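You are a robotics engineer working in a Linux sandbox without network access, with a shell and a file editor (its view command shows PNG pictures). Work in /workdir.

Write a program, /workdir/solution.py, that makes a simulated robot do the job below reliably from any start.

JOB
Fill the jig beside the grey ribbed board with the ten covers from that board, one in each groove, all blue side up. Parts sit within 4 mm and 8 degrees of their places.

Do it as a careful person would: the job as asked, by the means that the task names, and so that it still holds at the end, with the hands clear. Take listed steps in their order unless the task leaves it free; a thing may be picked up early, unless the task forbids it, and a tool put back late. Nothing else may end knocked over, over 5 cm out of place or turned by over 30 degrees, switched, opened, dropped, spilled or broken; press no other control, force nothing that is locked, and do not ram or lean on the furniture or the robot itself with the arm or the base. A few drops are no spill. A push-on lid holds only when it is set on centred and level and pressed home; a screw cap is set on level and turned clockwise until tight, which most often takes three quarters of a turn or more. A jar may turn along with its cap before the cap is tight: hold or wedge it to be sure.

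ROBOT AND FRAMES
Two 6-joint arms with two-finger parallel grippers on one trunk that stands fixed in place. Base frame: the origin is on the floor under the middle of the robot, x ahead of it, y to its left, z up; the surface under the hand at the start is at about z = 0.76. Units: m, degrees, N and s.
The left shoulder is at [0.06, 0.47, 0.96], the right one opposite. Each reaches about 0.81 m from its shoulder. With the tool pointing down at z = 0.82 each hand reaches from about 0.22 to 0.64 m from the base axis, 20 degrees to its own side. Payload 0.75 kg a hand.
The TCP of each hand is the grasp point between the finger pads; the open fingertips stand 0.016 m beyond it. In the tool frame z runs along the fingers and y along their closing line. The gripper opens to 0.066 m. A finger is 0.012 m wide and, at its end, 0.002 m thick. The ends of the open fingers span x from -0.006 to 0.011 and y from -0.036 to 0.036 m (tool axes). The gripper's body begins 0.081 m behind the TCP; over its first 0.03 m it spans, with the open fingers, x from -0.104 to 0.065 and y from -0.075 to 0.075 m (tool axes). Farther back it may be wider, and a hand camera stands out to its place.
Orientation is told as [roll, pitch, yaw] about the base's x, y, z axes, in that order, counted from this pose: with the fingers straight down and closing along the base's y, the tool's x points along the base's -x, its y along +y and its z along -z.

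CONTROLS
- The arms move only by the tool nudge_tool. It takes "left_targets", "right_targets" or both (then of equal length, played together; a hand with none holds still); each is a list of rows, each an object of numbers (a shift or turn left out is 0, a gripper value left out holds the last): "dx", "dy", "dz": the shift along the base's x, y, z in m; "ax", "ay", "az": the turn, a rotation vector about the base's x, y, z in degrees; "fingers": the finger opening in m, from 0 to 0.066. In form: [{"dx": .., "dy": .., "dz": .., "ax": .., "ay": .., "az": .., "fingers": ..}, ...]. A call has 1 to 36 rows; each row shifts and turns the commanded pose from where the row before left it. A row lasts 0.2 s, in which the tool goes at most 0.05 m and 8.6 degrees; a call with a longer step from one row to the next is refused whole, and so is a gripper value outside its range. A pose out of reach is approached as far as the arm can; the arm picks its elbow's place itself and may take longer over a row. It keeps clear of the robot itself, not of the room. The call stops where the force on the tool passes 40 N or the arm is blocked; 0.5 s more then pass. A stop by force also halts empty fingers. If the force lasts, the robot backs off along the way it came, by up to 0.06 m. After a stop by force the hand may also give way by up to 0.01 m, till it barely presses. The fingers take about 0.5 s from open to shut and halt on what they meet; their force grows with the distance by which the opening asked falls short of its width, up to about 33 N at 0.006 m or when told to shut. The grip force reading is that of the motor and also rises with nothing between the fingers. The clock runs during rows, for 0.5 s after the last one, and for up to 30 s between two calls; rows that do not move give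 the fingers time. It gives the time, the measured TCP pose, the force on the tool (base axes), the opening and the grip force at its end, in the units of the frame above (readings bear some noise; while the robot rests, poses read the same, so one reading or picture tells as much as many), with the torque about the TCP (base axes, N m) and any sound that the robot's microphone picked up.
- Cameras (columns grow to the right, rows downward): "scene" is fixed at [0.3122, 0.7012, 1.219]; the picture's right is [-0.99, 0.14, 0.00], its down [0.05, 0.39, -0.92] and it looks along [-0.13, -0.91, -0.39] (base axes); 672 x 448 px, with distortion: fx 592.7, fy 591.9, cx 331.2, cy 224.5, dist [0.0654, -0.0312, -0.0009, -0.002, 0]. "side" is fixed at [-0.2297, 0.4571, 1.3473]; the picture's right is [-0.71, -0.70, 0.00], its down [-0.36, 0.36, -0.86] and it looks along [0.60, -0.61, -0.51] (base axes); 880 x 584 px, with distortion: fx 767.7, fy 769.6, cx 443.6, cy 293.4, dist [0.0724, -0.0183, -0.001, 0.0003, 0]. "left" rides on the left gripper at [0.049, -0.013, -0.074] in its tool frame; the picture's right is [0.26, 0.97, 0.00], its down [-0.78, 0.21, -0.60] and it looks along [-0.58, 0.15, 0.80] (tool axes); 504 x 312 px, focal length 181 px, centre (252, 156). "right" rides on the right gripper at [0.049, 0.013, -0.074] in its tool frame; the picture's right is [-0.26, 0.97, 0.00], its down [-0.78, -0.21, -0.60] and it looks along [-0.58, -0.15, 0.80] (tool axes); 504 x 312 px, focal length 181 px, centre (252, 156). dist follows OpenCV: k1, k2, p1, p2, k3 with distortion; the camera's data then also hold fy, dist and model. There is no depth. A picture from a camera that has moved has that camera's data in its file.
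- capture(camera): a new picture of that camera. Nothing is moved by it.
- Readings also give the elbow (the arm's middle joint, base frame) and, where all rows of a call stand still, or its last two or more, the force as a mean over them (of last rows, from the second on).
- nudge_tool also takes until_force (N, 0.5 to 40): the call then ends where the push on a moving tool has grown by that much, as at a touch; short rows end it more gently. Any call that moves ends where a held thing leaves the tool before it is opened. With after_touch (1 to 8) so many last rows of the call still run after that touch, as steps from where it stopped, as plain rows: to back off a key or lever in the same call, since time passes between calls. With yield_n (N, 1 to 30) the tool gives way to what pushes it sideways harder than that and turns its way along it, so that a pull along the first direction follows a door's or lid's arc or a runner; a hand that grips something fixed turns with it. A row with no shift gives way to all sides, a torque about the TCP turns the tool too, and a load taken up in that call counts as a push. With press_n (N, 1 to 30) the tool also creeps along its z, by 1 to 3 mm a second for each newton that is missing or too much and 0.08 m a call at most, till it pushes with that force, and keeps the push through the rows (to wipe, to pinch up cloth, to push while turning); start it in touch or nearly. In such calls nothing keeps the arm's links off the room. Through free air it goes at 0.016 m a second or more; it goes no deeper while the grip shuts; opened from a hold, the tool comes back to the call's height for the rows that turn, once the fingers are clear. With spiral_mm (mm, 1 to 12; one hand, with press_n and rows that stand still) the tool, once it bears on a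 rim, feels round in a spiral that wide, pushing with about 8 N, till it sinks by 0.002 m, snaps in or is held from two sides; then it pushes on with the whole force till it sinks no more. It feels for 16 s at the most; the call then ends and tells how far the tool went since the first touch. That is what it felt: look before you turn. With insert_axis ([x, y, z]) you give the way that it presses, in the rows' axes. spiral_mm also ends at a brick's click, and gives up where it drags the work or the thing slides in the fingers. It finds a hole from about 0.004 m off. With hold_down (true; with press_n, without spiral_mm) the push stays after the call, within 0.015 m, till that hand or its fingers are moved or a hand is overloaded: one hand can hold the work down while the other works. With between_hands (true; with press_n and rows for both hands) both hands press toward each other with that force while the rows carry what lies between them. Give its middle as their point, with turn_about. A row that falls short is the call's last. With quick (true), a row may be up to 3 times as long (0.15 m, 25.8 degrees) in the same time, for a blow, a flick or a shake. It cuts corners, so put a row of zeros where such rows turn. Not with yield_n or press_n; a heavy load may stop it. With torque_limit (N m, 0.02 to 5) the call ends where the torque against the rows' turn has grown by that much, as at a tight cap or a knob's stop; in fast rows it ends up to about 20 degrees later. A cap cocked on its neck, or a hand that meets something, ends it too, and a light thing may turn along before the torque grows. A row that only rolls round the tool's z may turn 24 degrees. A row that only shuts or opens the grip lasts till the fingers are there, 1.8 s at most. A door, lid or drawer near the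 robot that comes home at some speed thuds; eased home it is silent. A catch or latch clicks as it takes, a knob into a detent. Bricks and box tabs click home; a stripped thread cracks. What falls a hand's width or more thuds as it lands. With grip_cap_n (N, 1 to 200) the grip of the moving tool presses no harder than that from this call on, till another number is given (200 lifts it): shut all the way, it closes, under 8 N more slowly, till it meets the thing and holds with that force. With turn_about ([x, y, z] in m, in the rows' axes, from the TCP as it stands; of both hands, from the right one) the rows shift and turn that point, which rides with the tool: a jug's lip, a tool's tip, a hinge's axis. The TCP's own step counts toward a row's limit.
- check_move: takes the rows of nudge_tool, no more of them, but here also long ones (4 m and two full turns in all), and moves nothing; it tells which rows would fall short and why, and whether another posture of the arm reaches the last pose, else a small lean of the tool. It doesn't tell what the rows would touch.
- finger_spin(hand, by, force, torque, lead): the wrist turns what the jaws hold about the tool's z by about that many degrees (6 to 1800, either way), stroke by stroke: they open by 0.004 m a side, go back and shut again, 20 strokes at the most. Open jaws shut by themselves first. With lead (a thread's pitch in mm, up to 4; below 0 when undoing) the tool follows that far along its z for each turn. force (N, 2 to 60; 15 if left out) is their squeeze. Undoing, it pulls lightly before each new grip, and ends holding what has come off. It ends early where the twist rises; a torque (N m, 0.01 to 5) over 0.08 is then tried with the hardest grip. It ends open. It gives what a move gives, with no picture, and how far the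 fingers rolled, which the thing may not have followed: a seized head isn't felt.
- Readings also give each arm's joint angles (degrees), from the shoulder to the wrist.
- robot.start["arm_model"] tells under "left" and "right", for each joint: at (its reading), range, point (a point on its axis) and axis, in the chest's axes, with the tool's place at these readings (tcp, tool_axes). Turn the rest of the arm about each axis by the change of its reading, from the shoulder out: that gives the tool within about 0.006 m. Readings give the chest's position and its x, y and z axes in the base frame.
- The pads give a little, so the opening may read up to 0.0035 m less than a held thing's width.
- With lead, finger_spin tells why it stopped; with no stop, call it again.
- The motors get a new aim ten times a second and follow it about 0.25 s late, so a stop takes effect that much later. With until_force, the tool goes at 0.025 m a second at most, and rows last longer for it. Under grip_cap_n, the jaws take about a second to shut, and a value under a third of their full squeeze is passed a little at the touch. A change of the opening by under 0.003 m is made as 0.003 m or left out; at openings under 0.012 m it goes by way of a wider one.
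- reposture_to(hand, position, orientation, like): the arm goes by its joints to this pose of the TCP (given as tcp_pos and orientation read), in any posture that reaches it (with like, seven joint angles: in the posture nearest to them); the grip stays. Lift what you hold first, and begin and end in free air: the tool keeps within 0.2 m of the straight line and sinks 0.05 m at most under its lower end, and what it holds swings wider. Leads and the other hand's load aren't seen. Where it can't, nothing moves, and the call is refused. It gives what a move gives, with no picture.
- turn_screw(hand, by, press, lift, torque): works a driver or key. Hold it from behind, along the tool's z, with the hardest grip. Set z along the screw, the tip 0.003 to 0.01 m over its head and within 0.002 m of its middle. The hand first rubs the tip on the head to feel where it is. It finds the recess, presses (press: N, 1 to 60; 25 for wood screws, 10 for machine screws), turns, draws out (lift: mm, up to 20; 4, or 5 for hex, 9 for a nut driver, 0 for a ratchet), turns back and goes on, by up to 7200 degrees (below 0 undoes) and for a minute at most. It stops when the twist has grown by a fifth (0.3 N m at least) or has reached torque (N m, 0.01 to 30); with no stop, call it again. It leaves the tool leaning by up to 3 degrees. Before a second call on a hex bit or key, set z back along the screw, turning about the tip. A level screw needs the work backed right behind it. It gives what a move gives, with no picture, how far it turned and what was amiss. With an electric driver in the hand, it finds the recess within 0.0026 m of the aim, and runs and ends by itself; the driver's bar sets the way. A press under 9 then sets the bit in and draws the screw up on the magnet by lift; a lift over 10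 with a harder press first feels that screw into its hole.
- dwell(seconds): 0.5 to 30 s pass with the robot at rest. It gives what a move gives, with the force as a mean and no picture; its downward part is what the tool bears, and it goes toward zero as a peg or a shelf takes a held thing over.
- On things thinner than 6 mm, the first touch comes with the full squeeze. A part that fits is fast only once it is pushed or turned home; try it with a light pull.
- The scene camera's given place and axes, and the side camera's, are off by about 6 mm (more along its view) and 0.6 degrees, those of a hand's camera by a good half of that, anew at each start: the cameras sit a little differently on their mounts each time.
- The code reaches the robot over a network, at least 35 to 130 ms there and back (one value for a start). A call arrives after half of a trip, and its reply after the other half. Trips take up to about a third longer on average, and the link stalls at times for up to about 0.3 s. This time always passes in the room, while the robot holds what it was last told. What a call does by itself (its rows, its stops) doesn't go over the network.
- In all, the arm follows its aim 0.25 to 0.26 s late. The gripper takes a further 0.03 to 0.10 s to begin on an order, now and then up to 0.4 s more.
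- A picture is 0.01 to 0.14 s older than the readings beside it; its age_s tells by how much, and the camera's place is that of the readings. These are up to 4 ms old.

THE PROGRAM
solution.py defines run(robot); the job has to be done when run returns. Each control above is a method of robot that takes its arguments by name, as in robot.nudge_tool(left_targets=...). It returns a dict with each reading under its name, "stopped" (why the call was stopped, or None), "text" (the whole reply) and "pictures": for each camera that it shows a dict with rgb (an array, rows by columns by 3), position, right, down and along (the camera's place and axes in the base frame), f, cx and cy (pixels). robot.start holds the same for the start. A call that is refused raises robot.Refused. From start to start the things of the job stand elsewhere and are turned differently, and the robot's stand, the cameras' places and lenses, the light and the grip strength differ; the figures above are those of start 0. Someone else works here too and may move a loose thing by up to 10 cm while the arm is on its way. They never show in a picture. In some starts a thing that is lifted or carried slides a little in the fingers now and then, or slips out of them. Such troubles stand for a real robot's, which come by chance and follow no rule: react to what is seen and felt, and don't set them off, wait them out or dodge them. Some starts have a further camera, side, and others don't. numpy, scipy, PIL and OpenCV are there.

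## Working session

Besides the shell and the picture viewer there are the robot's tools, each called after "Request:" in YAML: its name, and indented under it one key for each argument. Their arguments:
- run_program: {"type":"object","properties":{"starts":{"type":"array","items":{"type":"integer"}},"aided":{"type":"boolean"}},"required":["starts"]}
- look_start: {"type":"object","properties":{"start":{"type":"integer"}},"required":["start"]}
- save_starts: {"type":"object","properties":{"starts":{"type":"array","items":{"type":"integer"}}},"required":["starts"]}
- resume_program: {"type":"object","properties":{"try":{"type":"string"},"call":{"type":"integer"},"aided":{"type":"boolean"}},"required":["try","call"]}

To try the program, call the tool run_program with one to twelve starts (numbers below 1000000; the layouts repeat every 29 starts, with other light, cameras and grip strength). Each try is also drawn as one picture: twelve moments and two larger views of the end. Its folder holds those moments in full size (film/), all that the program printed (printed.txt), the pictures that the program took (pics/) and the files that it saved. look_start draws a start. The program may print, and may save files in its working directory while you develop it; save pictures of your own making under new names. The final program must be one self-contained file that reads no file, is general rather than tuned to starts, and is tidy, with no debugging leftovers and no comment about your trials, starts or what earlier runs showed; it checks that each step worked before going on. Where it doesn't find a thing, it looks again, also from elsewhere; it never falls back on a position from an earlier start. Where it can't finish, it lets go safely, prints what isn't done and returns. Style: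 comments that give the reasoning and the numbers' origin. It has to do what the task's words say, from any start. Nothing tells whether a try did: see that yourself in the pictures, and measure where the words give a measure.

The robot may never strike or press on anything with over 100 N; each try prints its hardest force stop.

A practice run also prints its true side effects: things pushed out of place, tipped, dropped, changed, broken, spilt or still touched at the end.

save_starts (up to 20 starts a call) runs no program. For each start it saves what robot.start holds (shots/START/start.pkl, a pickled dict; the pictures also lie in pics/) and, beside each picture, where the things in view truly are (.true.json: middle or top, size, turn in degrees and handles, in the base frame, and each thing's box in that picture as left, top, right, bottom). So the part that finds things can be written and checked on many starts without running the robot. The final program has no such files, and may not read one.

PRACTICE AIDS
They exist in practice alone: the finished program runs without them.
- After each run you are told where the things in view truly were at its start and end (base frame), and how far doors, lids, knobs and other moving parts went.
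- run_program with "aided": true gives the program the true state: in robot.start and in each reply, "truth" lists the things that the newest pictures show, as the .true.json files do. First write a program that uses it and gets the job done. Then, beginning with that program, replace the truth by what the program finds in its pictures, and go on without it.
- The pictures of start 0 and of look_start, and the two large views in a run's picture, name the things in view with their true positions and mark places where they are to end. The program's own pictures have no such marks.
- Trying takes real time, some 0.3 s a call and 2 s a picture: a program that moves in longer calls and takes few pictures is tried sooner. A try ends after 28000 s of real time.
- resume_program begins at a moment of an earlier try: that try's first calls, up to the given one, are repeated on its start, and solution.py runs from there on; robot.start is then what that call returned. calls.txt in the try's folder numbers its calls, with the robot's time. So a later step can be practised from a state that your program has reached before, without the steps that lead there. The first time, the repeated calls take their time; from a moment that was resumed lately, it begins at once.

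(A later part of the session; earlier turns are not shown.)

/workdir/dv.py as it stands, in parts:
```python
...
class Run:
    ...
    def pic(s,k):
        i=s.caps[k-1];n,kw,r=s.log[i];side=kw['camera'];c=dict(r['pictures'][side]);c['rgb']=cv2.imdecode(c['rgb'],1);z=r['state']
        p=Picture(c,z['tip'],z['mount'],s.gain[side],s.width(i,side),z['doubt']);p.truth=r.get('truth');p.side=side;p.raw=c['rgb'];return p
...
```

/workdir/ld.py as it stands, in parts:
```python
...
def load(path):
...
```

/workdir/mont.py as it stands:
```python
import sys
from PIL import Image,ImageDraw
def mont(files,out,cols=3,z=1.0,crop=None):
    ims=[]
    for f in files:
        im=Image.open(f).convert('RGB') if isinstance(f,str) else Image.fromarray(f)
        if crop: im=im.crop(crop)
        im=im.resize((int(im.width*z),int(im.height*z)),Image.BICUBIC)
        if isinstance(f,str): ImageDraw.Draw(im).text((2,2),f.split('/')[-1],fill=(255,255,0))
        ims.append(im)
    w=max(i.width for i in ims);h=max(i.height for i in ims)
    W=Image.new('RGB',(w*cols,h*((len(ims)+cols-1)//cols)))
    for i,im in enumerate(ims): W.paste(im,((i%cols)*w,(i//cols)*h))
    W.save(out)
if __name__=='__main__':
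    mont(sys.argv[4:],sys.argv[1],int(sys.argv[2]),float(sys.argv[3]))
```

View /workdir/v/k2.png

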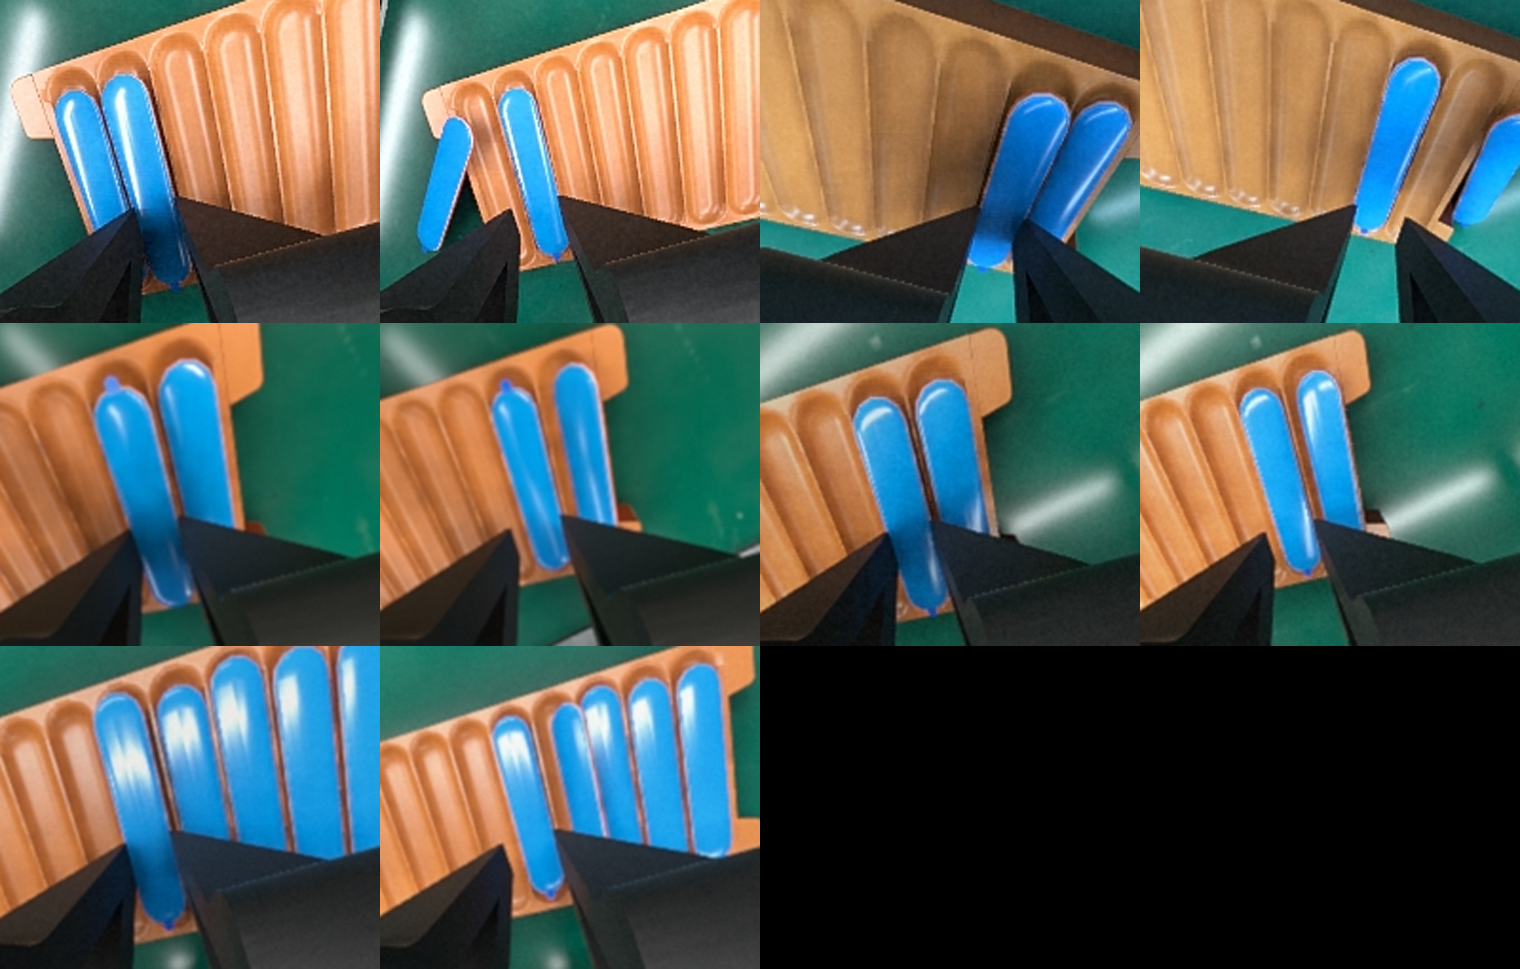

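```bash
cd /workdir && grep -h -E "pressed|felt" runs/019*/printed.txt | cut -c1-60 | paste - - -; grep "miss" runs/019_start[27]/printed.txt | awk '{print}' | sed 's/.*printed.txt://' | awk -F'[][]' '{split($4,m," "); if (m[3]<3) print}' | cut -c1-70 | paste - - | head; cat x1.py | head -50
```

```text
[60]   pressed [-2.2  1.2  0.2]	[288]   pressed [-1.4  0.1 -0.6]	[54]   felt 3.0 2.451175894701896
[67]   pressed [-0.4  2.3 -0.5]	[80]   pressed [-0.5  1.3 -0.8]	[170]   pressed [-1.6  0.9 -1. ]
[120]   pressed [-1.5  2.6 -1.1]	[134]   pressed [-2.8  1.8 -0.8]	[150]   pressed [-1.2  2.5 -1.2]
[164]   pressed [-1.7  1.9 -1.7]		
[26]   miss [-0.3 -0.1 -0.1 -0.  -0.8  0.2] fall 1.2	[40]   miss [ 0.4 -0.1  0.3 -0.   0.9 -0.4] fall 5.1
[79]   miss [ 0.3 -1.9  0.7 -0.3  0.7 -0.3] fall 3.7	[82]   miss [-0.2 -0.3  0.1 -0.2  0.4 -0.2] fall 3.8
[121]   miss [-2.2 -0.8 -0.  -0.4  0.9 -0. ] fall 5.6	[138]   miss [ 0.6 -1.2  1.1 -0.3  0.2 -0.6] fall 4.2
[140]   miss [ 0.8 -0.5  0.2 -0.  -0.1 -0.1] fall 4.4	[153]   miss [ 1.  -1.2  0.8 -0.1 -0.5 -0.4] fall 4.9
[156]   miss [-0.2  0.   0.9 -0.1  0.9 -0.1] fall 5.5	[190]   miss [-0.1  1.   0.9 -0.3  2.6 -0.5] fall 4.8
[220]   miss [-0.7 -0.5  0.2 -0.5  0.6 -0.3] fall 5.0	[267]   miss [-0.1  0.5  0.4 -0.1  2.  -0.4] fall 3.9
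[28]   miss [-0.3 -0.4 -0.7 -0.1 -0.4  0.1] fall 2.8	[47]   miss [-0.1  0.3 -0.2 -0.1 -1.2 -0.2] fall 3.7
# experiment: release beside the groove's middle
_rp=Job.release_pose; _is=Job.is_seated; _fill=Job.fill; _S=dict(on=False,k=0)
DY=[1.5,-1.5,2.0,-2.0,2.5,-2.5,1.0,-1.0,3.0,-3.0]
def _fill2(self,arm,g,way):
    _S.update(on=True,g=g)
    try: _fill(self,arm,g,way)
    finally: _S['on']=False
def _rp2(self,arm,place,below):
    T=_rp(self,arm,place,below)
    if _S['on']:
        k=int(self.filled.sum());d=DY[k]*MM;note('  DY',_S['g'],DY[k])
        T=shift(*(self.jig[:3,1]*d))@T
    return T
def _is2(self,p,g):
    return _is(self,p,g) or p.shares(self.seat(g),COVER_HALF-[6*MM,2.5*MM])[2]>0.4
Job.fill,Job.release_pose,Job.is_seated=_fill2,_rp2,_is2
```

```bash
cd /workdir && python3 - <<'E'
from dv import *
import glob,collections
C=collections.Counter()
for d in sorted(glob.glob('runs/01[5-9]*')):
    if not glob.glob(d+'/log.pkl'): continue
    st,log=pickle.load(open(d+'/log.pkl','rb'));last=dict(st);tl=0;prev=None
    for n,kw,r in log:
        for s in('left','right'):
            rows=kw.get(s+'_targets')
            if rows and .012<rows[0].get('fingers',0)<.017 and .011<last.get(s+'_width',0)<.0125:
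                C[(round(rows[0]['fingers']*1e3,1),round(last[s+'_width']*1e3,1),round(r[s+'_width']*1e3,1),len(rows),round(r['t']-last['t'],1) if prev!='capture' else None)]+=1
        last.update({k:v for k,v in r.items() if v is not None});prev=n
for k in sorted(C,key=str): print(k,C[k],end=' | ')
E
```

```text
(12.5, 11.8, 12.6, 3, None) 1 | (12.5, 11.8, 12.8, 3, None) 2 | (12.5, 11.8, 13.0, 3, None) 3 | (12.5, 12.0, 12.8, 3, None) 1 | (12.5, 12.0, 13.0, 3, None) 1 | (12.5, 12.2, 12.2, 3, None) 3 | (14.0, 11.7, 13.7, 3, None) 1 | (14.0, 11.7, 13.8, 3, None) 3 | (14.0, 11.8, 13.7, 3, None) 1 | (14.0, 11.8, 13.8, 3, None) 1 | (14.0, 11.8, 13.9, 3, 1.7) 2 | (14.0, 11.8, 13.9, 3, 1.8) 1 | (14.0, 11.8, 13.9, 3, None) 8 | (14.0, 11.8, 14.1, 3, None) 5 | (14.0, 11.8, 14.7, 3, None) 1 | (14.0, 12.0, 13.9, 3, None) 12 | (14.0, 12.0, 14.1, 3, None) 5 | (14.0, 12.1, 14.0, 3, 1.8) 1 | (14.0, 12.1, 14.0, 3, None) 6 | (14.0, 12.2, 14.1, 3, 1.9) 1 | (14.0, 12.2, 14.1, 3, None) 4 | (15.5, 11.7, 15.6, 3, 1.5) 1 | (15.5, 11.7, 15.6, 3, None) 2 | (15.5, 11.7, 15.7, 3, None) 2 | (15.5, 11.7, 16.0, 3, None) 4 | (15.5, 11.8, 15.8, 3, 1.2) 1 | (15.5, 11.8, 15.8, 3, 1.3) 1 | (15.5, 11.8, 15.8, 3, 1.4) 1 | (15.5, 11.8, 15.8, 3, None) 16 | (15.5, 11.8, 15.9, 3, None) 2 | (15.5, 11.8, 16.0, 3, None) 1 | (15.5, 12.0, 14.9, 3, 1.4) 1 | (15.5, 12.0, 14.9, 3, None) 5 | (15.5, 12.0, 16.0, 3, 1.2) 1 | (15.5, 12.0, 16.0, 3, 1.4) 1 | (15.5, 12.0, 16.0, 3, None) 18 | (15.5, 12.1, 16.0, 3, 1.4) 1 | (15.5, 12.1, 16.0, 3, 1.5) 1 | (15.5, 12.1, 16.0, 3, 1.7) 1 | (15.5, 12.1, 16.0, 3, None) 3 | (15.5, 12.2, 14.9, 3, 1.1) 1 | (15.5, 12.2, 15.0, 3, 1.1) 2 | (15.5, 12.2, 15.0, 3, 1.2) 2 | (15.5, 12.2, 15.0, 3, None) 5 | (15.5, 12.2, 15.1, 3, 1.1) 2 | (15.5, 12.2, 15.1, 3, 1.2) 2 | (15.5, 12.2, 15.1, 3, None)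 1 | (15.5, 12.2, 16.0, 3, None) 4 | 
```

```bash
cd /workdir && cat > k9.py <<'E'
from dv import *
ims=[]
def first_after(R,c): return min(j+1 for j,i in enumerate(R.caps) if i>=c)
for name,c in (('019_start4',176),('019_start7',99),('019_start8',170),('014_start0',None),('019_start6',405),('019_start2',289)):
    R=Run(name);k=13 if c is None else first_after(R,c);p=R.pic(k);print(name,k)
    sl=(slice(0,170),slice(120,390))
    r,g,b=np.moveaxis(cv2.GaussianBlur(p.rgb,(0,0),.7),-1,0)
    h=(g-b)/np.maximum(r-b,1);o=p.classes[...,3]>0;m=np.median(h[sl][o[sl]]);print(m)
    im=np.where(o,128+(h-m)*600,0).clip(0,255).astype(np.uint8)
    ims+=[p.raw[sl],np.dstack([im]*3)[sl]]
mont(ims,'v/k2.png',cols=4,z=1.45)
E
python3 k9.py
```

```text
019_start4 60
0.3726834
019_start7 29
0.420847
019_start8 53
0.39034662
014_start0 13
0.40384343
019_start6 137
0.38117364
019_start2 88
0.36276698
```

View /workdir/v/k2.png

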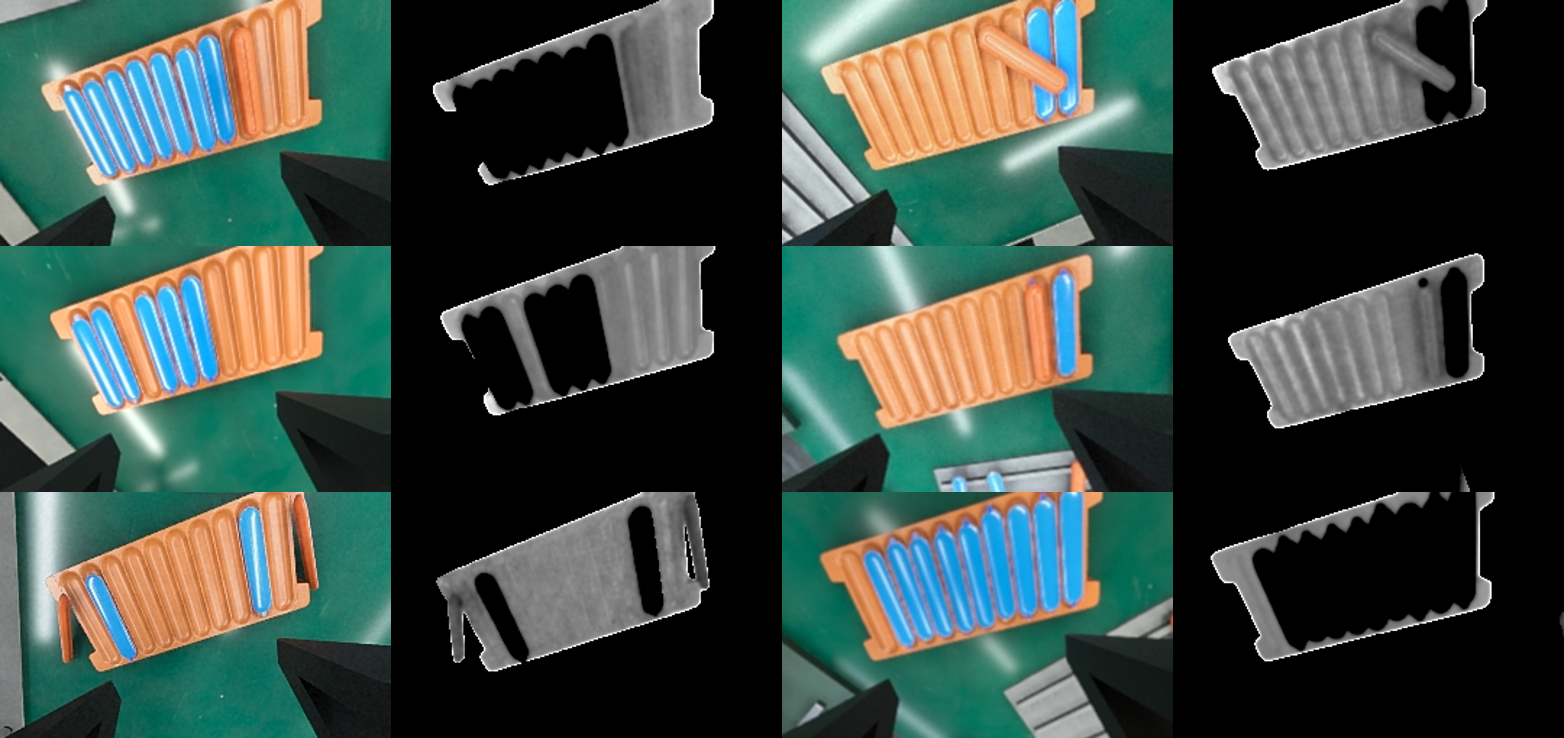

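```bash
cd /workdir && cat src/10_geom.py src/30_vision.py
```

```text
from collections import namedtuple

import cv2
import numpy as np
from scipy.spatial.transform import Rotation

MM = 1e-3
DEG = np.pi / 180


def pose(xyz=(0, 0, 0), turn=(0, 0, 0)):
    """4x4 pose from a position and a rotation vector."""
    T = np.eye(4)
    T[:3, :3] = cv2.Rodrigues(np.array(turn, float))[0]
    T[:3, 3] = xyz
    return T


def frame(R, xyz):
    T = np.eye(4)
    T[:3, :3] = Rotation.from_matrix(R).as_matrix()
    T[:3, 3] = xyz
    return T


def shift(x=0.0, y=0.0, z=0.0):
    return pose((x, y, z))


def spin(x=0.0, y=0.0, z=0.0):
    return pose(turn=(x, y, z))


def inv(T):
    return np.linalg.inv(T)


def apply(T, points):
    return np.asarray(points) @ T[:3, :3].T + T[:3, 3]


def gap(A, B):
    """Shift and rotation vector, in outer axes, that take pose A to pose B."""
    return np.r_[B[:3, 3] - A[:3, 3], Rotation.from_matrix(B[:3, :3] @ A[:3, :3].T).as_rotvec()]


def heading(T):
    return np.arctan2(T[1, 0], T[0, 0])


def flat(T, z):
    """The level pose at height z with T's place and heading."""
    return pose((*T[:2, 3], z), (0, 0, heading(T)))


def unit(v):
    return v / np.maximum(np.linalg.norm(v, axis=-1, keepdims=True), 1e-12)


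# ---------------------------------------------------------------------------
# Shapes. Sizes were measured on the parts; each frame lies on the part's top,
# with x along the covers, the grooves or the board's rows.
# ---------------------------------------------------------------------------

TABLE = 0.76
BOARD_TOP = TABLE + 11 * MM
JIG_TOP = TABLE + 16 * MM
BOARD_HALF = np.array([75, 100]) * MM
JIG_HALF = np.array([36, 84]) * MM
COVER_HALF = np.array([30.3, 6.55]) * MM  # without the small nub at one end
COVER_THICK = 5 * MM                      # widest at the rim, which is on the blue side
ROWS = np.array([-38, 38]) * MM           # midway between the board's two pairs of ribs
SLOTS = np.arange(-2, 3) * 39 * MM
GROOVES = (np.arange(10) - 4.5) * 14.8 * MM
SEAT = 2 * MM                             # a seated cover stands this far proud of the jig
ROLL_AXIS = 4.3 * MM


def edge(a, b, step):
    """Rows of point and direction along a straight edge, given in mm."""
    a, b = np.array(a, float), np.array(b, float)
    count = int(np.linalg.norm(b - a) / step) + 2
    return np.c_[np.linspace(a, b, count) * MM, np.tile(unit(b - a), (count, 1))]


# kind: a key of EDGES; points: for each place on the outline, one point per level.
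Shape = namedtuple("Shape", "kind points directions")


def outline(kind, half, levels=((0, 0),)):
    """A counter-clockwise outline from one half of it, at levels of (height, inset) in mm.

    With several levels it stands for the silhouette of a solid."""
    rows = np.vstack(half)
    rows = np.vstack([rows, rows * [-1, -1, 1, -1, -1, 1]])
    inward = np.cross([0, 0, 1], rows[:, 3:])
    points = [rows[:, :3] + (inset * inward + [0, 0, z]) * MM for z, inset in levels]
    return Shape(kind, np.stack(points, 1), rows[:, 3:])


def half_cover():
    length, radius = COVER_HALF / MM
    a = np.radians([-70, -55, -40, -28, 28, 40, 55, 70])   # the nub may hide the very end
    arc = np.c_[(length - radius + radius * np.cos(a)) * MM, radius * np.sin(a) * MM, 0 * a,
                -np.sin(a), np.cos(a), 0 * a]
    return [edge((radius - length, -radius, 0), (length - radius, -radius, 0), 2.5), arc]


HALF_JIG = [edge((36, -79, 0), (36, 79, 0), 2.5), edge((31, 84, 0), (24, 84, 0), 1.5),
            edge((17, 76, 0), (-17, 76, 0), 2), edge((-24, 84, 0), (-31, 84, 0), 1.5)]
JIG_FACE = outline("jig face", HALF_JIG)
JIG_SOLID = outline("jig solid", HALF_JIG, [(0, 0), (-16, 0)])
# The board's thin base plate, leaving out where the four ribs end.
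BOARD_PLATE = outline("board", [edge((75, -97, 0), (75, 97, 0), 3)]
                      + [edge((a, 100, 0), (b, 100, 0), 2.5)
                         for a, b in ((73, 64), (50, 26), (12, -12), (-26, -50), (-64, -73))],
                      [(-8, 0), (-11, 0)])
BLUE_FACE = outline("blue", half_cover(), [(0, 0.25)])
ORANGE_HULL = outline("orange", half_cover(), [(0, 0), (2.3, 0), (3.8, 1), (4.9, 3)])


# A piece of what is fitted: its pose on the whole, and how far (x, y, z, roll, pitch, yaw) it may be from there.
Part = namedtuple("Part", "shape place slack", defaults=(np.eye(4), np.zeros(6)))


def seated_part(groove):
    """A cover in its groove, in the jig's frame. It has 2 mm of play lengthwise, and it can roll
    about the centre of its belly's curve, which lies above its face."""
    return Part(outline("blue", half_cover(), [(-ROLL_AXIS / MM, 0.25)]), shift(0, GROOVES[groove], SEAT + ROLL_AXIS),
                np.array([2 * MM, 0.15 * MM, 0.1 * MM, 5 * DEG, 0.2 * DEG, 0.3 * DEG]))


def resting_part(place, blue):
    """A cover that lies level on the board's ribs."""
    return Part(BLUE_FACE if blue else ORANGE_HULL, place,
                np.array([3 * MM, 3 * MM, 0.15 * MM, 1 * DEG, 0.3 * DEG, 4 * DEG]))


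def finger_edges(width):
    """The sharp edges of both fingertips that a hand's own camera sees, in the tip frame."""
    rows = []
    for side in (1, -1):
        y = side * (width / MM / 2 + 0.1)
        near, far = np.array([5.2, y, 0]), np.array([-4.3, y, 0])
        back = near + [0, 1.9 * side, 0]
        outer, inner = np.array([0.21, 0.42 * side, -1]), np.array([-0.35, 0.09 * side, -1])
        for ends in ((back + 20 * outer, back + 2 * outer), (0.8 * near + 0.2 * far, 0.2 * near + 0.8 * far),
                     (far + 2 * inner, far + 20 * inner)):
            rows.append(edge(*ends[::side], 1.3))
    rows = np.vstack(rows)
    return Shape("finger", rows[:, None, :3], rows[:, 3:])


def finger_corners(width, side):
    """Corners of a wedge that holds the last 60 mm of one finger, in the tip frame."""
    y = width / MM / 2
    return np.array([[x, side * (y + out), -h] for h in (0, 60)
                     for x in (5.2 + 0.21 * h, -4.3 - 0.35 * h) for out in (0, 2 + 0.45 * h)]) * MM


# ---------------------------------------------------------------------------
# Seeing
# ---------------------------------------------------------------------------

def greenness(c):
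    return (c[..., 1] - c[..., 0]) / (c[..., 1] + 10)


def white_balance(rgb):
    """Gains that make the commonest light near-grey on the mat (board, glare, scale) grey.

    None is below 1, so that what is burnt out stays white."""
    rgb = cv2.blur(rgb.astype(np.float32), (3, 3))
    mat = (greenness(rgb) > 0.45) & (rgb[..., 1] > 0.8 * rgb[..., 2]) & (rgb[..., 1] > 70)
    if mat.sum() < 500:
        return np.ones(3)
    bench = cv2.fillConvexPoly(np.zeros(mat.shape, np.uint8), cv2.convexHull(cv2.findNonZero(mat.astype(np.uint8))), 1)
    logs = np.log(rgb[(bench > 0) & (rgb.min(-1) > 0.7 * np.median(rgb[mat][:, 1])) & (rgb.max(-1) < 245)])
    tints, tint = logs - logs.mean(1, keepdims=True), np.zeros(3)
    for radius in (0.35, 0.2, 0.1, 0.1):
        close = tints[np.abs(tints - tint).max(1) < radius]
        if len(close) > 100:
            tint = np.median(close, 0)
    return np.exp(tint.max() - tint)


# count: outline points that fit; share: of those in view; doubt: what is left of the spread;
# parts: the same for each part, with its pose counted from its place.
Fit = namedtuple("Fit", "pose count share doubt parts")


class Picture:
    """A hand camera's picture, with the camera's pose and a class for each pixel."""

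    def __init__(self, shot, tip, mount, gain, width, doubt=(0, 0)):
        rgb = np.minimum(shot["rgb"] * gain, 255).astype(np.float32)
        self.rgb, self.blurred = (cv2.GaussianBlur(rgb, (0, 0), sigma) for sigma in (0.6, 1.8))
        self.focal, self.centre = shot["f"], np.array([shot["cx"], shot["cy"]]) - 0.5
        self.tip, self.mount = tip, mount
        self.doubt = doubt   # in the height and the tilt of the hand

        # Colour differences over brightness hardly change with the exposure. A blue face in
        # glare is as pale as the mat in glare, so both pass here and the outline decides later.
        red, green, blue = np.moveaxis(self.rgb, -1, 0)
        top = self.rgb.max(-1)
        cyan, blueness = (green - red) / (top + 10), (blue - green) / (top + 10)
        mat = (cyan > 0.3) & (blueness < -0.05)
        level = np.median(green[mat]) if mat.sum() > 500 else 130.0
        is_blue = (cyan > 0.055) & (((blueness > 0.05) & (cyan > 0.15) & (blue > 0.6 * level))
                                   | ((blueness > -0.075) & (blue > min(1.3 * level, 225))))
        is_orange = (red - blue > 0.12 * top + 10) & (cyan < 0.02)
        # Broad dark patches are the robot's own parts; narrow ones are only shadows.
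        dark = (top < 0.7 * level) & (np.ptp(self.rgb, axis=-1) < 0.22 * level)
        dark = cv2.morphologyEx(dark.astype(np.uint8), cv2.MORPH_OPEN, np.ones((7, 7), np.uint8))
        self.known = known = 1 - cv2.dilate(dark, np.ones((3, 3), np.uint8)).astype(np.float32)
        self.classes = np.dstack([known, known * (mat & ~is_blue), known * is_blue, known * is_orange])
        self.clear = np.ones_like(known)
        for side in (1, -1):
            self.hide(apply(tip, finger_corners(width, side)))

    def hide(self, corners):
        """Leave out what lies behind a convex body."""
        hull = cv2.convexHull(np.round(self.project(corners)).astype(np.int32))
        covered = cv2.dilate(cv2.fillConvexPoly(np.zeros(self.clear.shape, np.uint8), hull, 1), np.ones((3, 3), np.uint8))
        for image in (self.clear, self.known, self.classes):
            image[covered > 0] = 0

    @property
    def camera(self):
        return self.tip @ self.mount

    def project(self, points):
        X = apply(inv(self.camera), points)
        return X[..., :2] / np.maximum(X[..., 2:], MM) * self.focal + self.centre

    @staticmethod
    def sample(image, pixels, how=cv2.INTER_LINEAR):
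        pixels = pixels.astype(np.float32)
        return cv2.remap(image, pixels[..., 0], pixels[..., 1], how)

    def from_above(self, T, half, step):
        """The classes (known, mat, blue, orange) on a grid in T's plane, and the grid."""
        x, y = np.meshgrid(*[np.arange(-round(h / step), round(h / step) + 1) * step for h in half])
        grid = apply(T, np.dstack([x, y, 0 * x]))
        return np.moveaxis(self.sample(self.classes, self.project(grid)), -1, 0), grid

    def shares(self, T, half):
        """How much of a rectangle is seen, and how much of that is mat, blue and orange."""
        seen, *rest = self.from_above(T, half, min(half) / 4)[0].mean((1, 2))
        return (seen, *(share / max(seen, 1e-3) for share in rest))

    def spread(self, across, yaw, height=0.0, tilt=0.0):
        """How far a thing may seem to be from where it is expected, with the doubt in the hand's pose."""
        height, tilt = np.hypot(self.doubt, [height, tilt])
        return np.array([across, across, height, tilt, tilt, yaw])

    def along_ray(self, T, z):
        """T, slid along the line of sight to height z."""
        ray = T[:3, 3] - self.camera[:3, 3]
        return shift(*(ray * (z - T[2, 3]) / ray[2])) @ T

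    def edges(self, T, shape, reach):
        """Search across an outline at pose T, so many pixels each way, for the picture's edges.

        Gives its points for which one is found, their normals, the edges' pixels, and how many are in view."""
        weights, accept, over_dark = EDGES[shape.kind]
        mask = np.ones_like(self.clear) if shape.kind == "finger" else self.clear if over_dark else self.known
        index = np.arange(len(shape.points))
        pixels = self.project(apply(T, shape.points))
        along = unit(self.project(apply(T, shape.points[:, 0] + 1e-4 * shape.directions)) - pixels[:, 0])
        normals = np.c_[-along[:, 1], along[:, 0]]
        outermost = np.einsum("nkd,nd->nk", pixels, normals).argmax(1)
        points, pixels = shape.points[index, outermost], pixels[index, outermost]

        # A wide search goes by broad edges, so as not to be caught by highlights.
        image, step = (self.blurred, 1.0) if reach > 8 else (self.rgb, 0.5)
        steps = np.arange(-reach / step - 4, reach / step + 4.1) * step
        across = pixels[:, None] + normals[:, None] * steps[:, None]
        colours, free = self.sample(image, across, cv2.INTER_CUBIC), self.sample(mask, across) > 0.99
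        drop = (colours[:, 3:-5] - colours[:, 5:-3]) @ weights
        free = free[:, :-8] & free[:, 8:]
        allowed = free & accept(colours[:, 1:-7], colours[:, 7:-1])
        steps = steps[4:-4]
        best = np.argmax(drop * allowed * (1 - 0.4 * (steps / reach) ** 2), 1)
        peak = best.clip(1, len(steps) - 2)
        before, at, after = (drop[index, peak + k] for k in (-1, 0, 1))
        offset = steps[peak] + step * (0.5 * (before - after) / np.minimum(before - 2 * at + after, -1e-6)).clip(-1, 1)
        found = (best == peak) & allowed[index, peak] & (at > 7)
        in_view = free[:, len(steps) // 2] | found
        self.us = getattr(self, "us", []) + [pixels]  # DEV
        return points[found], normals[found], (pixels + normals * offset[:, None])[found], in_view

    def fit(self, expected, parts, spread, reaches, start=None, pivot=(0, 0, 0)):
        """Move a pose, and the parts within their slack, until their outlines lie on the picture's edges.

        spread: how far (x, y, z, roll, pitch, yaw about the pivot) the pose may be from expected.
        reaches: how many pixels to search across the outlines, round by round."""
        # The unknowns, six to a row: the whole's offset, each part's, and for each kind of edge
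        # the part of a pixel by which blur and overexposure move it outward.
        prior = np.array([spread, *(part.slack for part in parts), np.full(len(EDGES), 0.25)])
        unknowns = np.zeros_like(prior)
        home, from_pivot = expected @ shift(*pivot), inv(shift(*pivot))
        if start is not None:
            unknowns[0] = gap(np.eye(4), inv(home) @ start @ shift(*pivot))

        def poses():
            whole, *offsets = (pose(row[:3], row[3:]) for row in unknowns[:-1])
            return home @ whole, [home @ whole @ from_pivot @ part.place @ T for part, T in zip(parts, offsets)]

        camera = self.camera
        for reach in reaches:
            self.us = []  # DEV
            found = [self.edges(T, part.shape, reach) for part, T in zip(parts, poses()[1])]
            points, normals, targets, in_view = zip(*found)
            owner = np.repeat(np.arange(len(parts)), [len(own) for own in points])
            kind = np.array([list(EDGES).index(part.shape.kind) for part in parts])[owner]
            normals, targets, rows = np.vstack(normals), np.vstack(targets), np.arange(len(owner))
            for _ in range(3):
                whole, placed = poses()
                world = np.vstack([apply(T, own) for T, own in zip(placed, points)])
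                X = apply(inv(camera), world)
                depth = np.maximum(X[:, 2:], MM)
                miss = np.sum((X[:, :2] / depth * self.focal + self.centre - targets) * normals, 1) + unknowns[-1, kind]
                slope = np.c_[normals, -np.sum(normals * X[:, :2] / depth, 1)] * self.focal / depth @ camera[:3, :3].T
                J = np.zeros((len(rows), *prior.shape))
                for row, T in ((0, np.broadcast_to(whole, (len(rows), 4, 4))), (1 + owner, np.array(placed)[owner])):
                    lever = np.stack([slope, np.cross(world - T[:, :3, 3], slope)], 1)
                    J[rows, row] = (lever @ T[:, :3, :3]).reshape(-1, 6)
                J[rows, -1, kind] = 1
                J = (J * prior).reshape(len(rows), prior.size)
                weight = 0.25 / (max(0.12 * reach, 0.3) ** 2 + miss ** 2)   # Cauchy; neighbours err alike, hence 0.25
                covariance = inv(J.T @ (J * weight[:, None]) + np.eye(prior.size))
                step = covariance @ (J.T @ (weight * miss) + (unknowns / np.maximum(prior, 1e-9)).ravel())
                unknowns -= step.reshape(prior.shape) * prior
        doubts = np.sqrt(np.diag(covariance)).reshape(prior.shape) * prior
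        counts = np.bincount(owner[np.abs(miss) < 0.7], minlength=len(parts))
        seen = np.array([own.sum() for own in in_view])
        self.debug = dict(u=np.vstack(self.us), tgt=targets, r=miss, grow=unknowns[-1])  # DEV
        each = [Fit(pose(row[:3], row[3:]), count, count / max(total, 1), doubt, ())
                for row, count, total, doubt in zip(unknowns[1:], counts, seen, doubts[1:])]
        return Fit(poses()[0] @ from_pivot, counts.sum(), counts.sum() / max(seen.sum(), 1), doubts[0], each)


# For each kind of edge: the mix of red, green and blue that drops across it, a test of the
# colours just inside and outside, and whether it still counts against a dark background.
EDGES = {
    "finger": ([-0.3, -0.6, -0.1], lambda a, b: a.mean(-1) < 120, True),
    "board": ([1, 0, 0], lambda a, b: (greenness(a) < 0.25) & (greenness(b) > 0.3) & (a[..., 0] < 1.3 * a[..., 2]), False),
    "jig solid": ([1, -1, 0], lambda a, b: (greenness(a) < 0.1) & (greenness(b) > -0.05) & (b[..., 2] < b[..., 1] + 10), False),
    "jig face": ([1, 0, 0], lambda a, b: a[..., 0] > a[..., 2], False),
    "blue": ([-0.5, 0, 1], lambda a, b: (a[..., 2] > a[..., 0]) & (a[..., 2] > 0.88 * a[..., 1]), True),
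    "orange": ([0.7, 0, -0.7], lambda a, b: a[..., 0] > 1.15 * a[..., 2], True),
}


def calibrate_mount(shot, mount, gain, width):
    """The camera's pose in the tip frame, from the fingertips in its own picture.

    The mounts are off by up to 10 mm but turned by only about 0.3 degrees."""
    picture = Picture(shot, np.eye(4), mount, gain, width)
    spread = [4 * MM, 4 * MM, 5 * MM] + [0.25 * DEG] * 3
    fits = [picture.fit(np.eye(4), [Part(finger_edges(width))], spread, (8, 5, 3, 2, 2), shift(x * MM, y * MM))
            for x in (-4, 0, 4) for y in (-3, 0, 3)]
    return inv(max(fits, key=lambda fit: fit.count).pose) @ mount


def matches(inside, around, grid, half, border, angles, least, count):
    """Level poses, best first, where a rectangle and the border round it gather most evidence."""
    step = np.linalg.norm(grid[0, 1] - grid[0, 0])
    radius = int(np.linalg.norm(half + border) / step) + 1
    x, y = np.meshgrid(*[np.arange(-radius, radius + 1) * step] * 2)
    scores = []
    for angle in angles:
        u, v = x * np.cos(angle) + y * np.sin(angle), y * np.cos(angle) - x * np.sin(angle)
        beyond = np.maximum(np.abs(u) - half[0], np.abs(v) - half[1])
        body = np.clip(0.5 - beyond / step, 0, 1)
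        ring = np.clip(0.5 - (beyond - border) / step, 0, 1) - body
        scores.append(sum(cv2.filter2D(evidence, -1, kernel / kernel.sum(), borderType=cv2.BORDER_CONSTANT)
                          for evidence, kernel in ((inside, body), (around, ring))))
    scores, found = np.array(scores), []
    while len(found) < count and scores.max() > least:
        turn, *at = np.unravel_index(scores.argmax(), scores.shape)
        T = pose(grid[tuple(at)], (0, 0, angles[turn]))
        found.append(T)
        near = (np.abs(apply(inv(T), grid)[..., :2]) < 1.5 * half).all(-1)
        alike = np.abs(np.sin(angles - angles[turn])) < 0.7
        scores[alike[:, None, None] & near] = -np.inf
    return found


def like_pose(T, reference):
    """T or T turned by half a turn, whichever points more like the reference; all parts allow both."""
    return T if T[:3, 0] @ reference[:3, 0] >= 0 else T @ spin(z=np.pi)


def fit_top(picture, T, rough, parts):
    """The fit of a board or a jig that lies within about 15 mm of a level pose: first by its rough parts."""
    spread, pivot = picture.spread(20 * MM, 6 * DEG), apply(inv(T), picture.tip[:3, 3])
    reach = min(15 * MM * picture.focal / (picture.camera[2, 3] - T[2, 3]), 24)
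    near = picture.fit(T, rough, spread, np.ceil(reach * np.array([1, 0.6, 0.3, 0.15])), pivot=pivot)
    return picture.fit(T, parts, spread, (4, 3, 2, 2), near.pose, pivot)


def find_boards(picture, around, radius, swing, covers):
    """Fits of boards within a radius of a pose and turned from it by at most swing degrees.

    From close by little of the outline is in view; the covers on the board then give the scale."""
    (known, mat, _, orange), grid = picture.from_above(shift(*around[:2, 3], TABLE + 4 * MM),
                                                       np.full(2, radius + 0.13), 3 * MM)
    starts = matches(known - 4 * mat - orange, mat - 0.4 * (known - mat - orange), grid, BOARD_HALF, 15 * MM,
                     heading(around) + np.arange(-swing, swing, 3) * DEG, 0.15, 3)
    parts, found = [Part(BOARD_PLATE), *covers], []
    for T in starts + [around]:
        fit = fit_top(picture, flat(T, BOARD_TOP), [Part(part.shape, part.place) for part in parts], parts)
        _, mat, _, orange = picture.shares(fit.pose @ shift(z=-8 * MM), BOARD_HALF - 5 * MM)
        if fit.count >= 50 and fit.share > 0.6 and mat < 0.08 and orange < 0.3:
            found.append(fit)
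    return found


def find_jigs(picture, around, radius, swing, covers):
    """The same for jigs. Their ends may be hidden and their grooves are all alike, hence the extra starts."""
    (known, mat, blue, orange), grid = picture.from_above(shift(*around[:2, 3], JIG_TOP - 4 * MM),
                                                          np.full(2, radius + 0.11), 2.5 * MM)
    grey = known - mat - blue - orange
    starts = matches(orange + 0.7 * blue - 3 * mat - 0.6 * grey, 0.7 * mat - orange, grid, JIG_HALF, 12 * MM,
                     heading(around) + np.arange(-swing, swing, 3) * DEG, 0.25, 4)
    found = []
    for T in starts + [T @ shift(y=y * MM) for T in starts[:1] + [around] for y in (-10, 10)] + [around]:
        fit = fit_top(picture, flat(T, JIG_TOP), [Part(JIG_SOLID)], [Part(JIG_FACE), *covers])
        _, mat, blue, orange = picture.shares(fit.pose, JIG_HALF - [2 * MM, 9 * MM])
        if fit.count >= 40 and fit.share > 0.68 and mat < 0.08 and blue + orange > 0.5:
            found.append(fit)
    return found


def fit_roll(picture, jig, groove):
    """How far the cover in a groove is rolled, and the doubt in that; None if its outline isn't there."""
    part = seated_part(groove)
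    home, spread = jig @ part.place, [2 * MM, 0.25 * MM, 0.3 * MM, 15 * DEG, 1 * DEG, 1 * DEG]
    fits = [picture.fit(home, [Part(part.shape)], spread, (3, 2, 2), home @ spin(x=roll * DEG)) for roll in (0, -22, 22)]
    fit = max(fits, key=lambda fit: fit.count + 3 * (fit is fits[0]))
    off = gap(np.eye(4), inv(home) @ fit.pose)
    note("    roll", groove, off / np.repeat([MM, DEG], 3), round(fit.doubt[3] / DEG, 1), fit.count, round(fit.share, 2))  # DEV
    inside = (np.abs(off[[0, 1, 5]]) < [3.5 * MM, 1 * MM, 2 * DEG]).all()
    return (off[3], fit.doubt[3]) if inside and fit.count >= 16 and fit.share > 0.6 else None


def fit_cover(picture, expected, blue, spread, start=None, pivot=(0, 0, 0)):
    return picture.fit(expected, [Part(BLUE_FACE if blue else ORANGE_HULL)], spread, (6, 4, 2, 2), start, pivot)


def spot_covers(picture, plane, half, blue, swing=90):
    """Rough poses of covers of one colour in a rectangle of a plane."""
    (known, _, is_blue, is_orange), grid = picture.from_above(plane, half + COVER_HALF[0], 1.5 * MM)
    colour = is_blue if blue else is_orange
    found = matches(colour - 0.3 * (known - colour), -colour, apply(inv(plane), grid),
                    COVER_HALF - MM, 5 * MM, np.arange(-swing, swing, 6) * DEG, 0.25, 16)
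    return [plane @ T for T in found]
```

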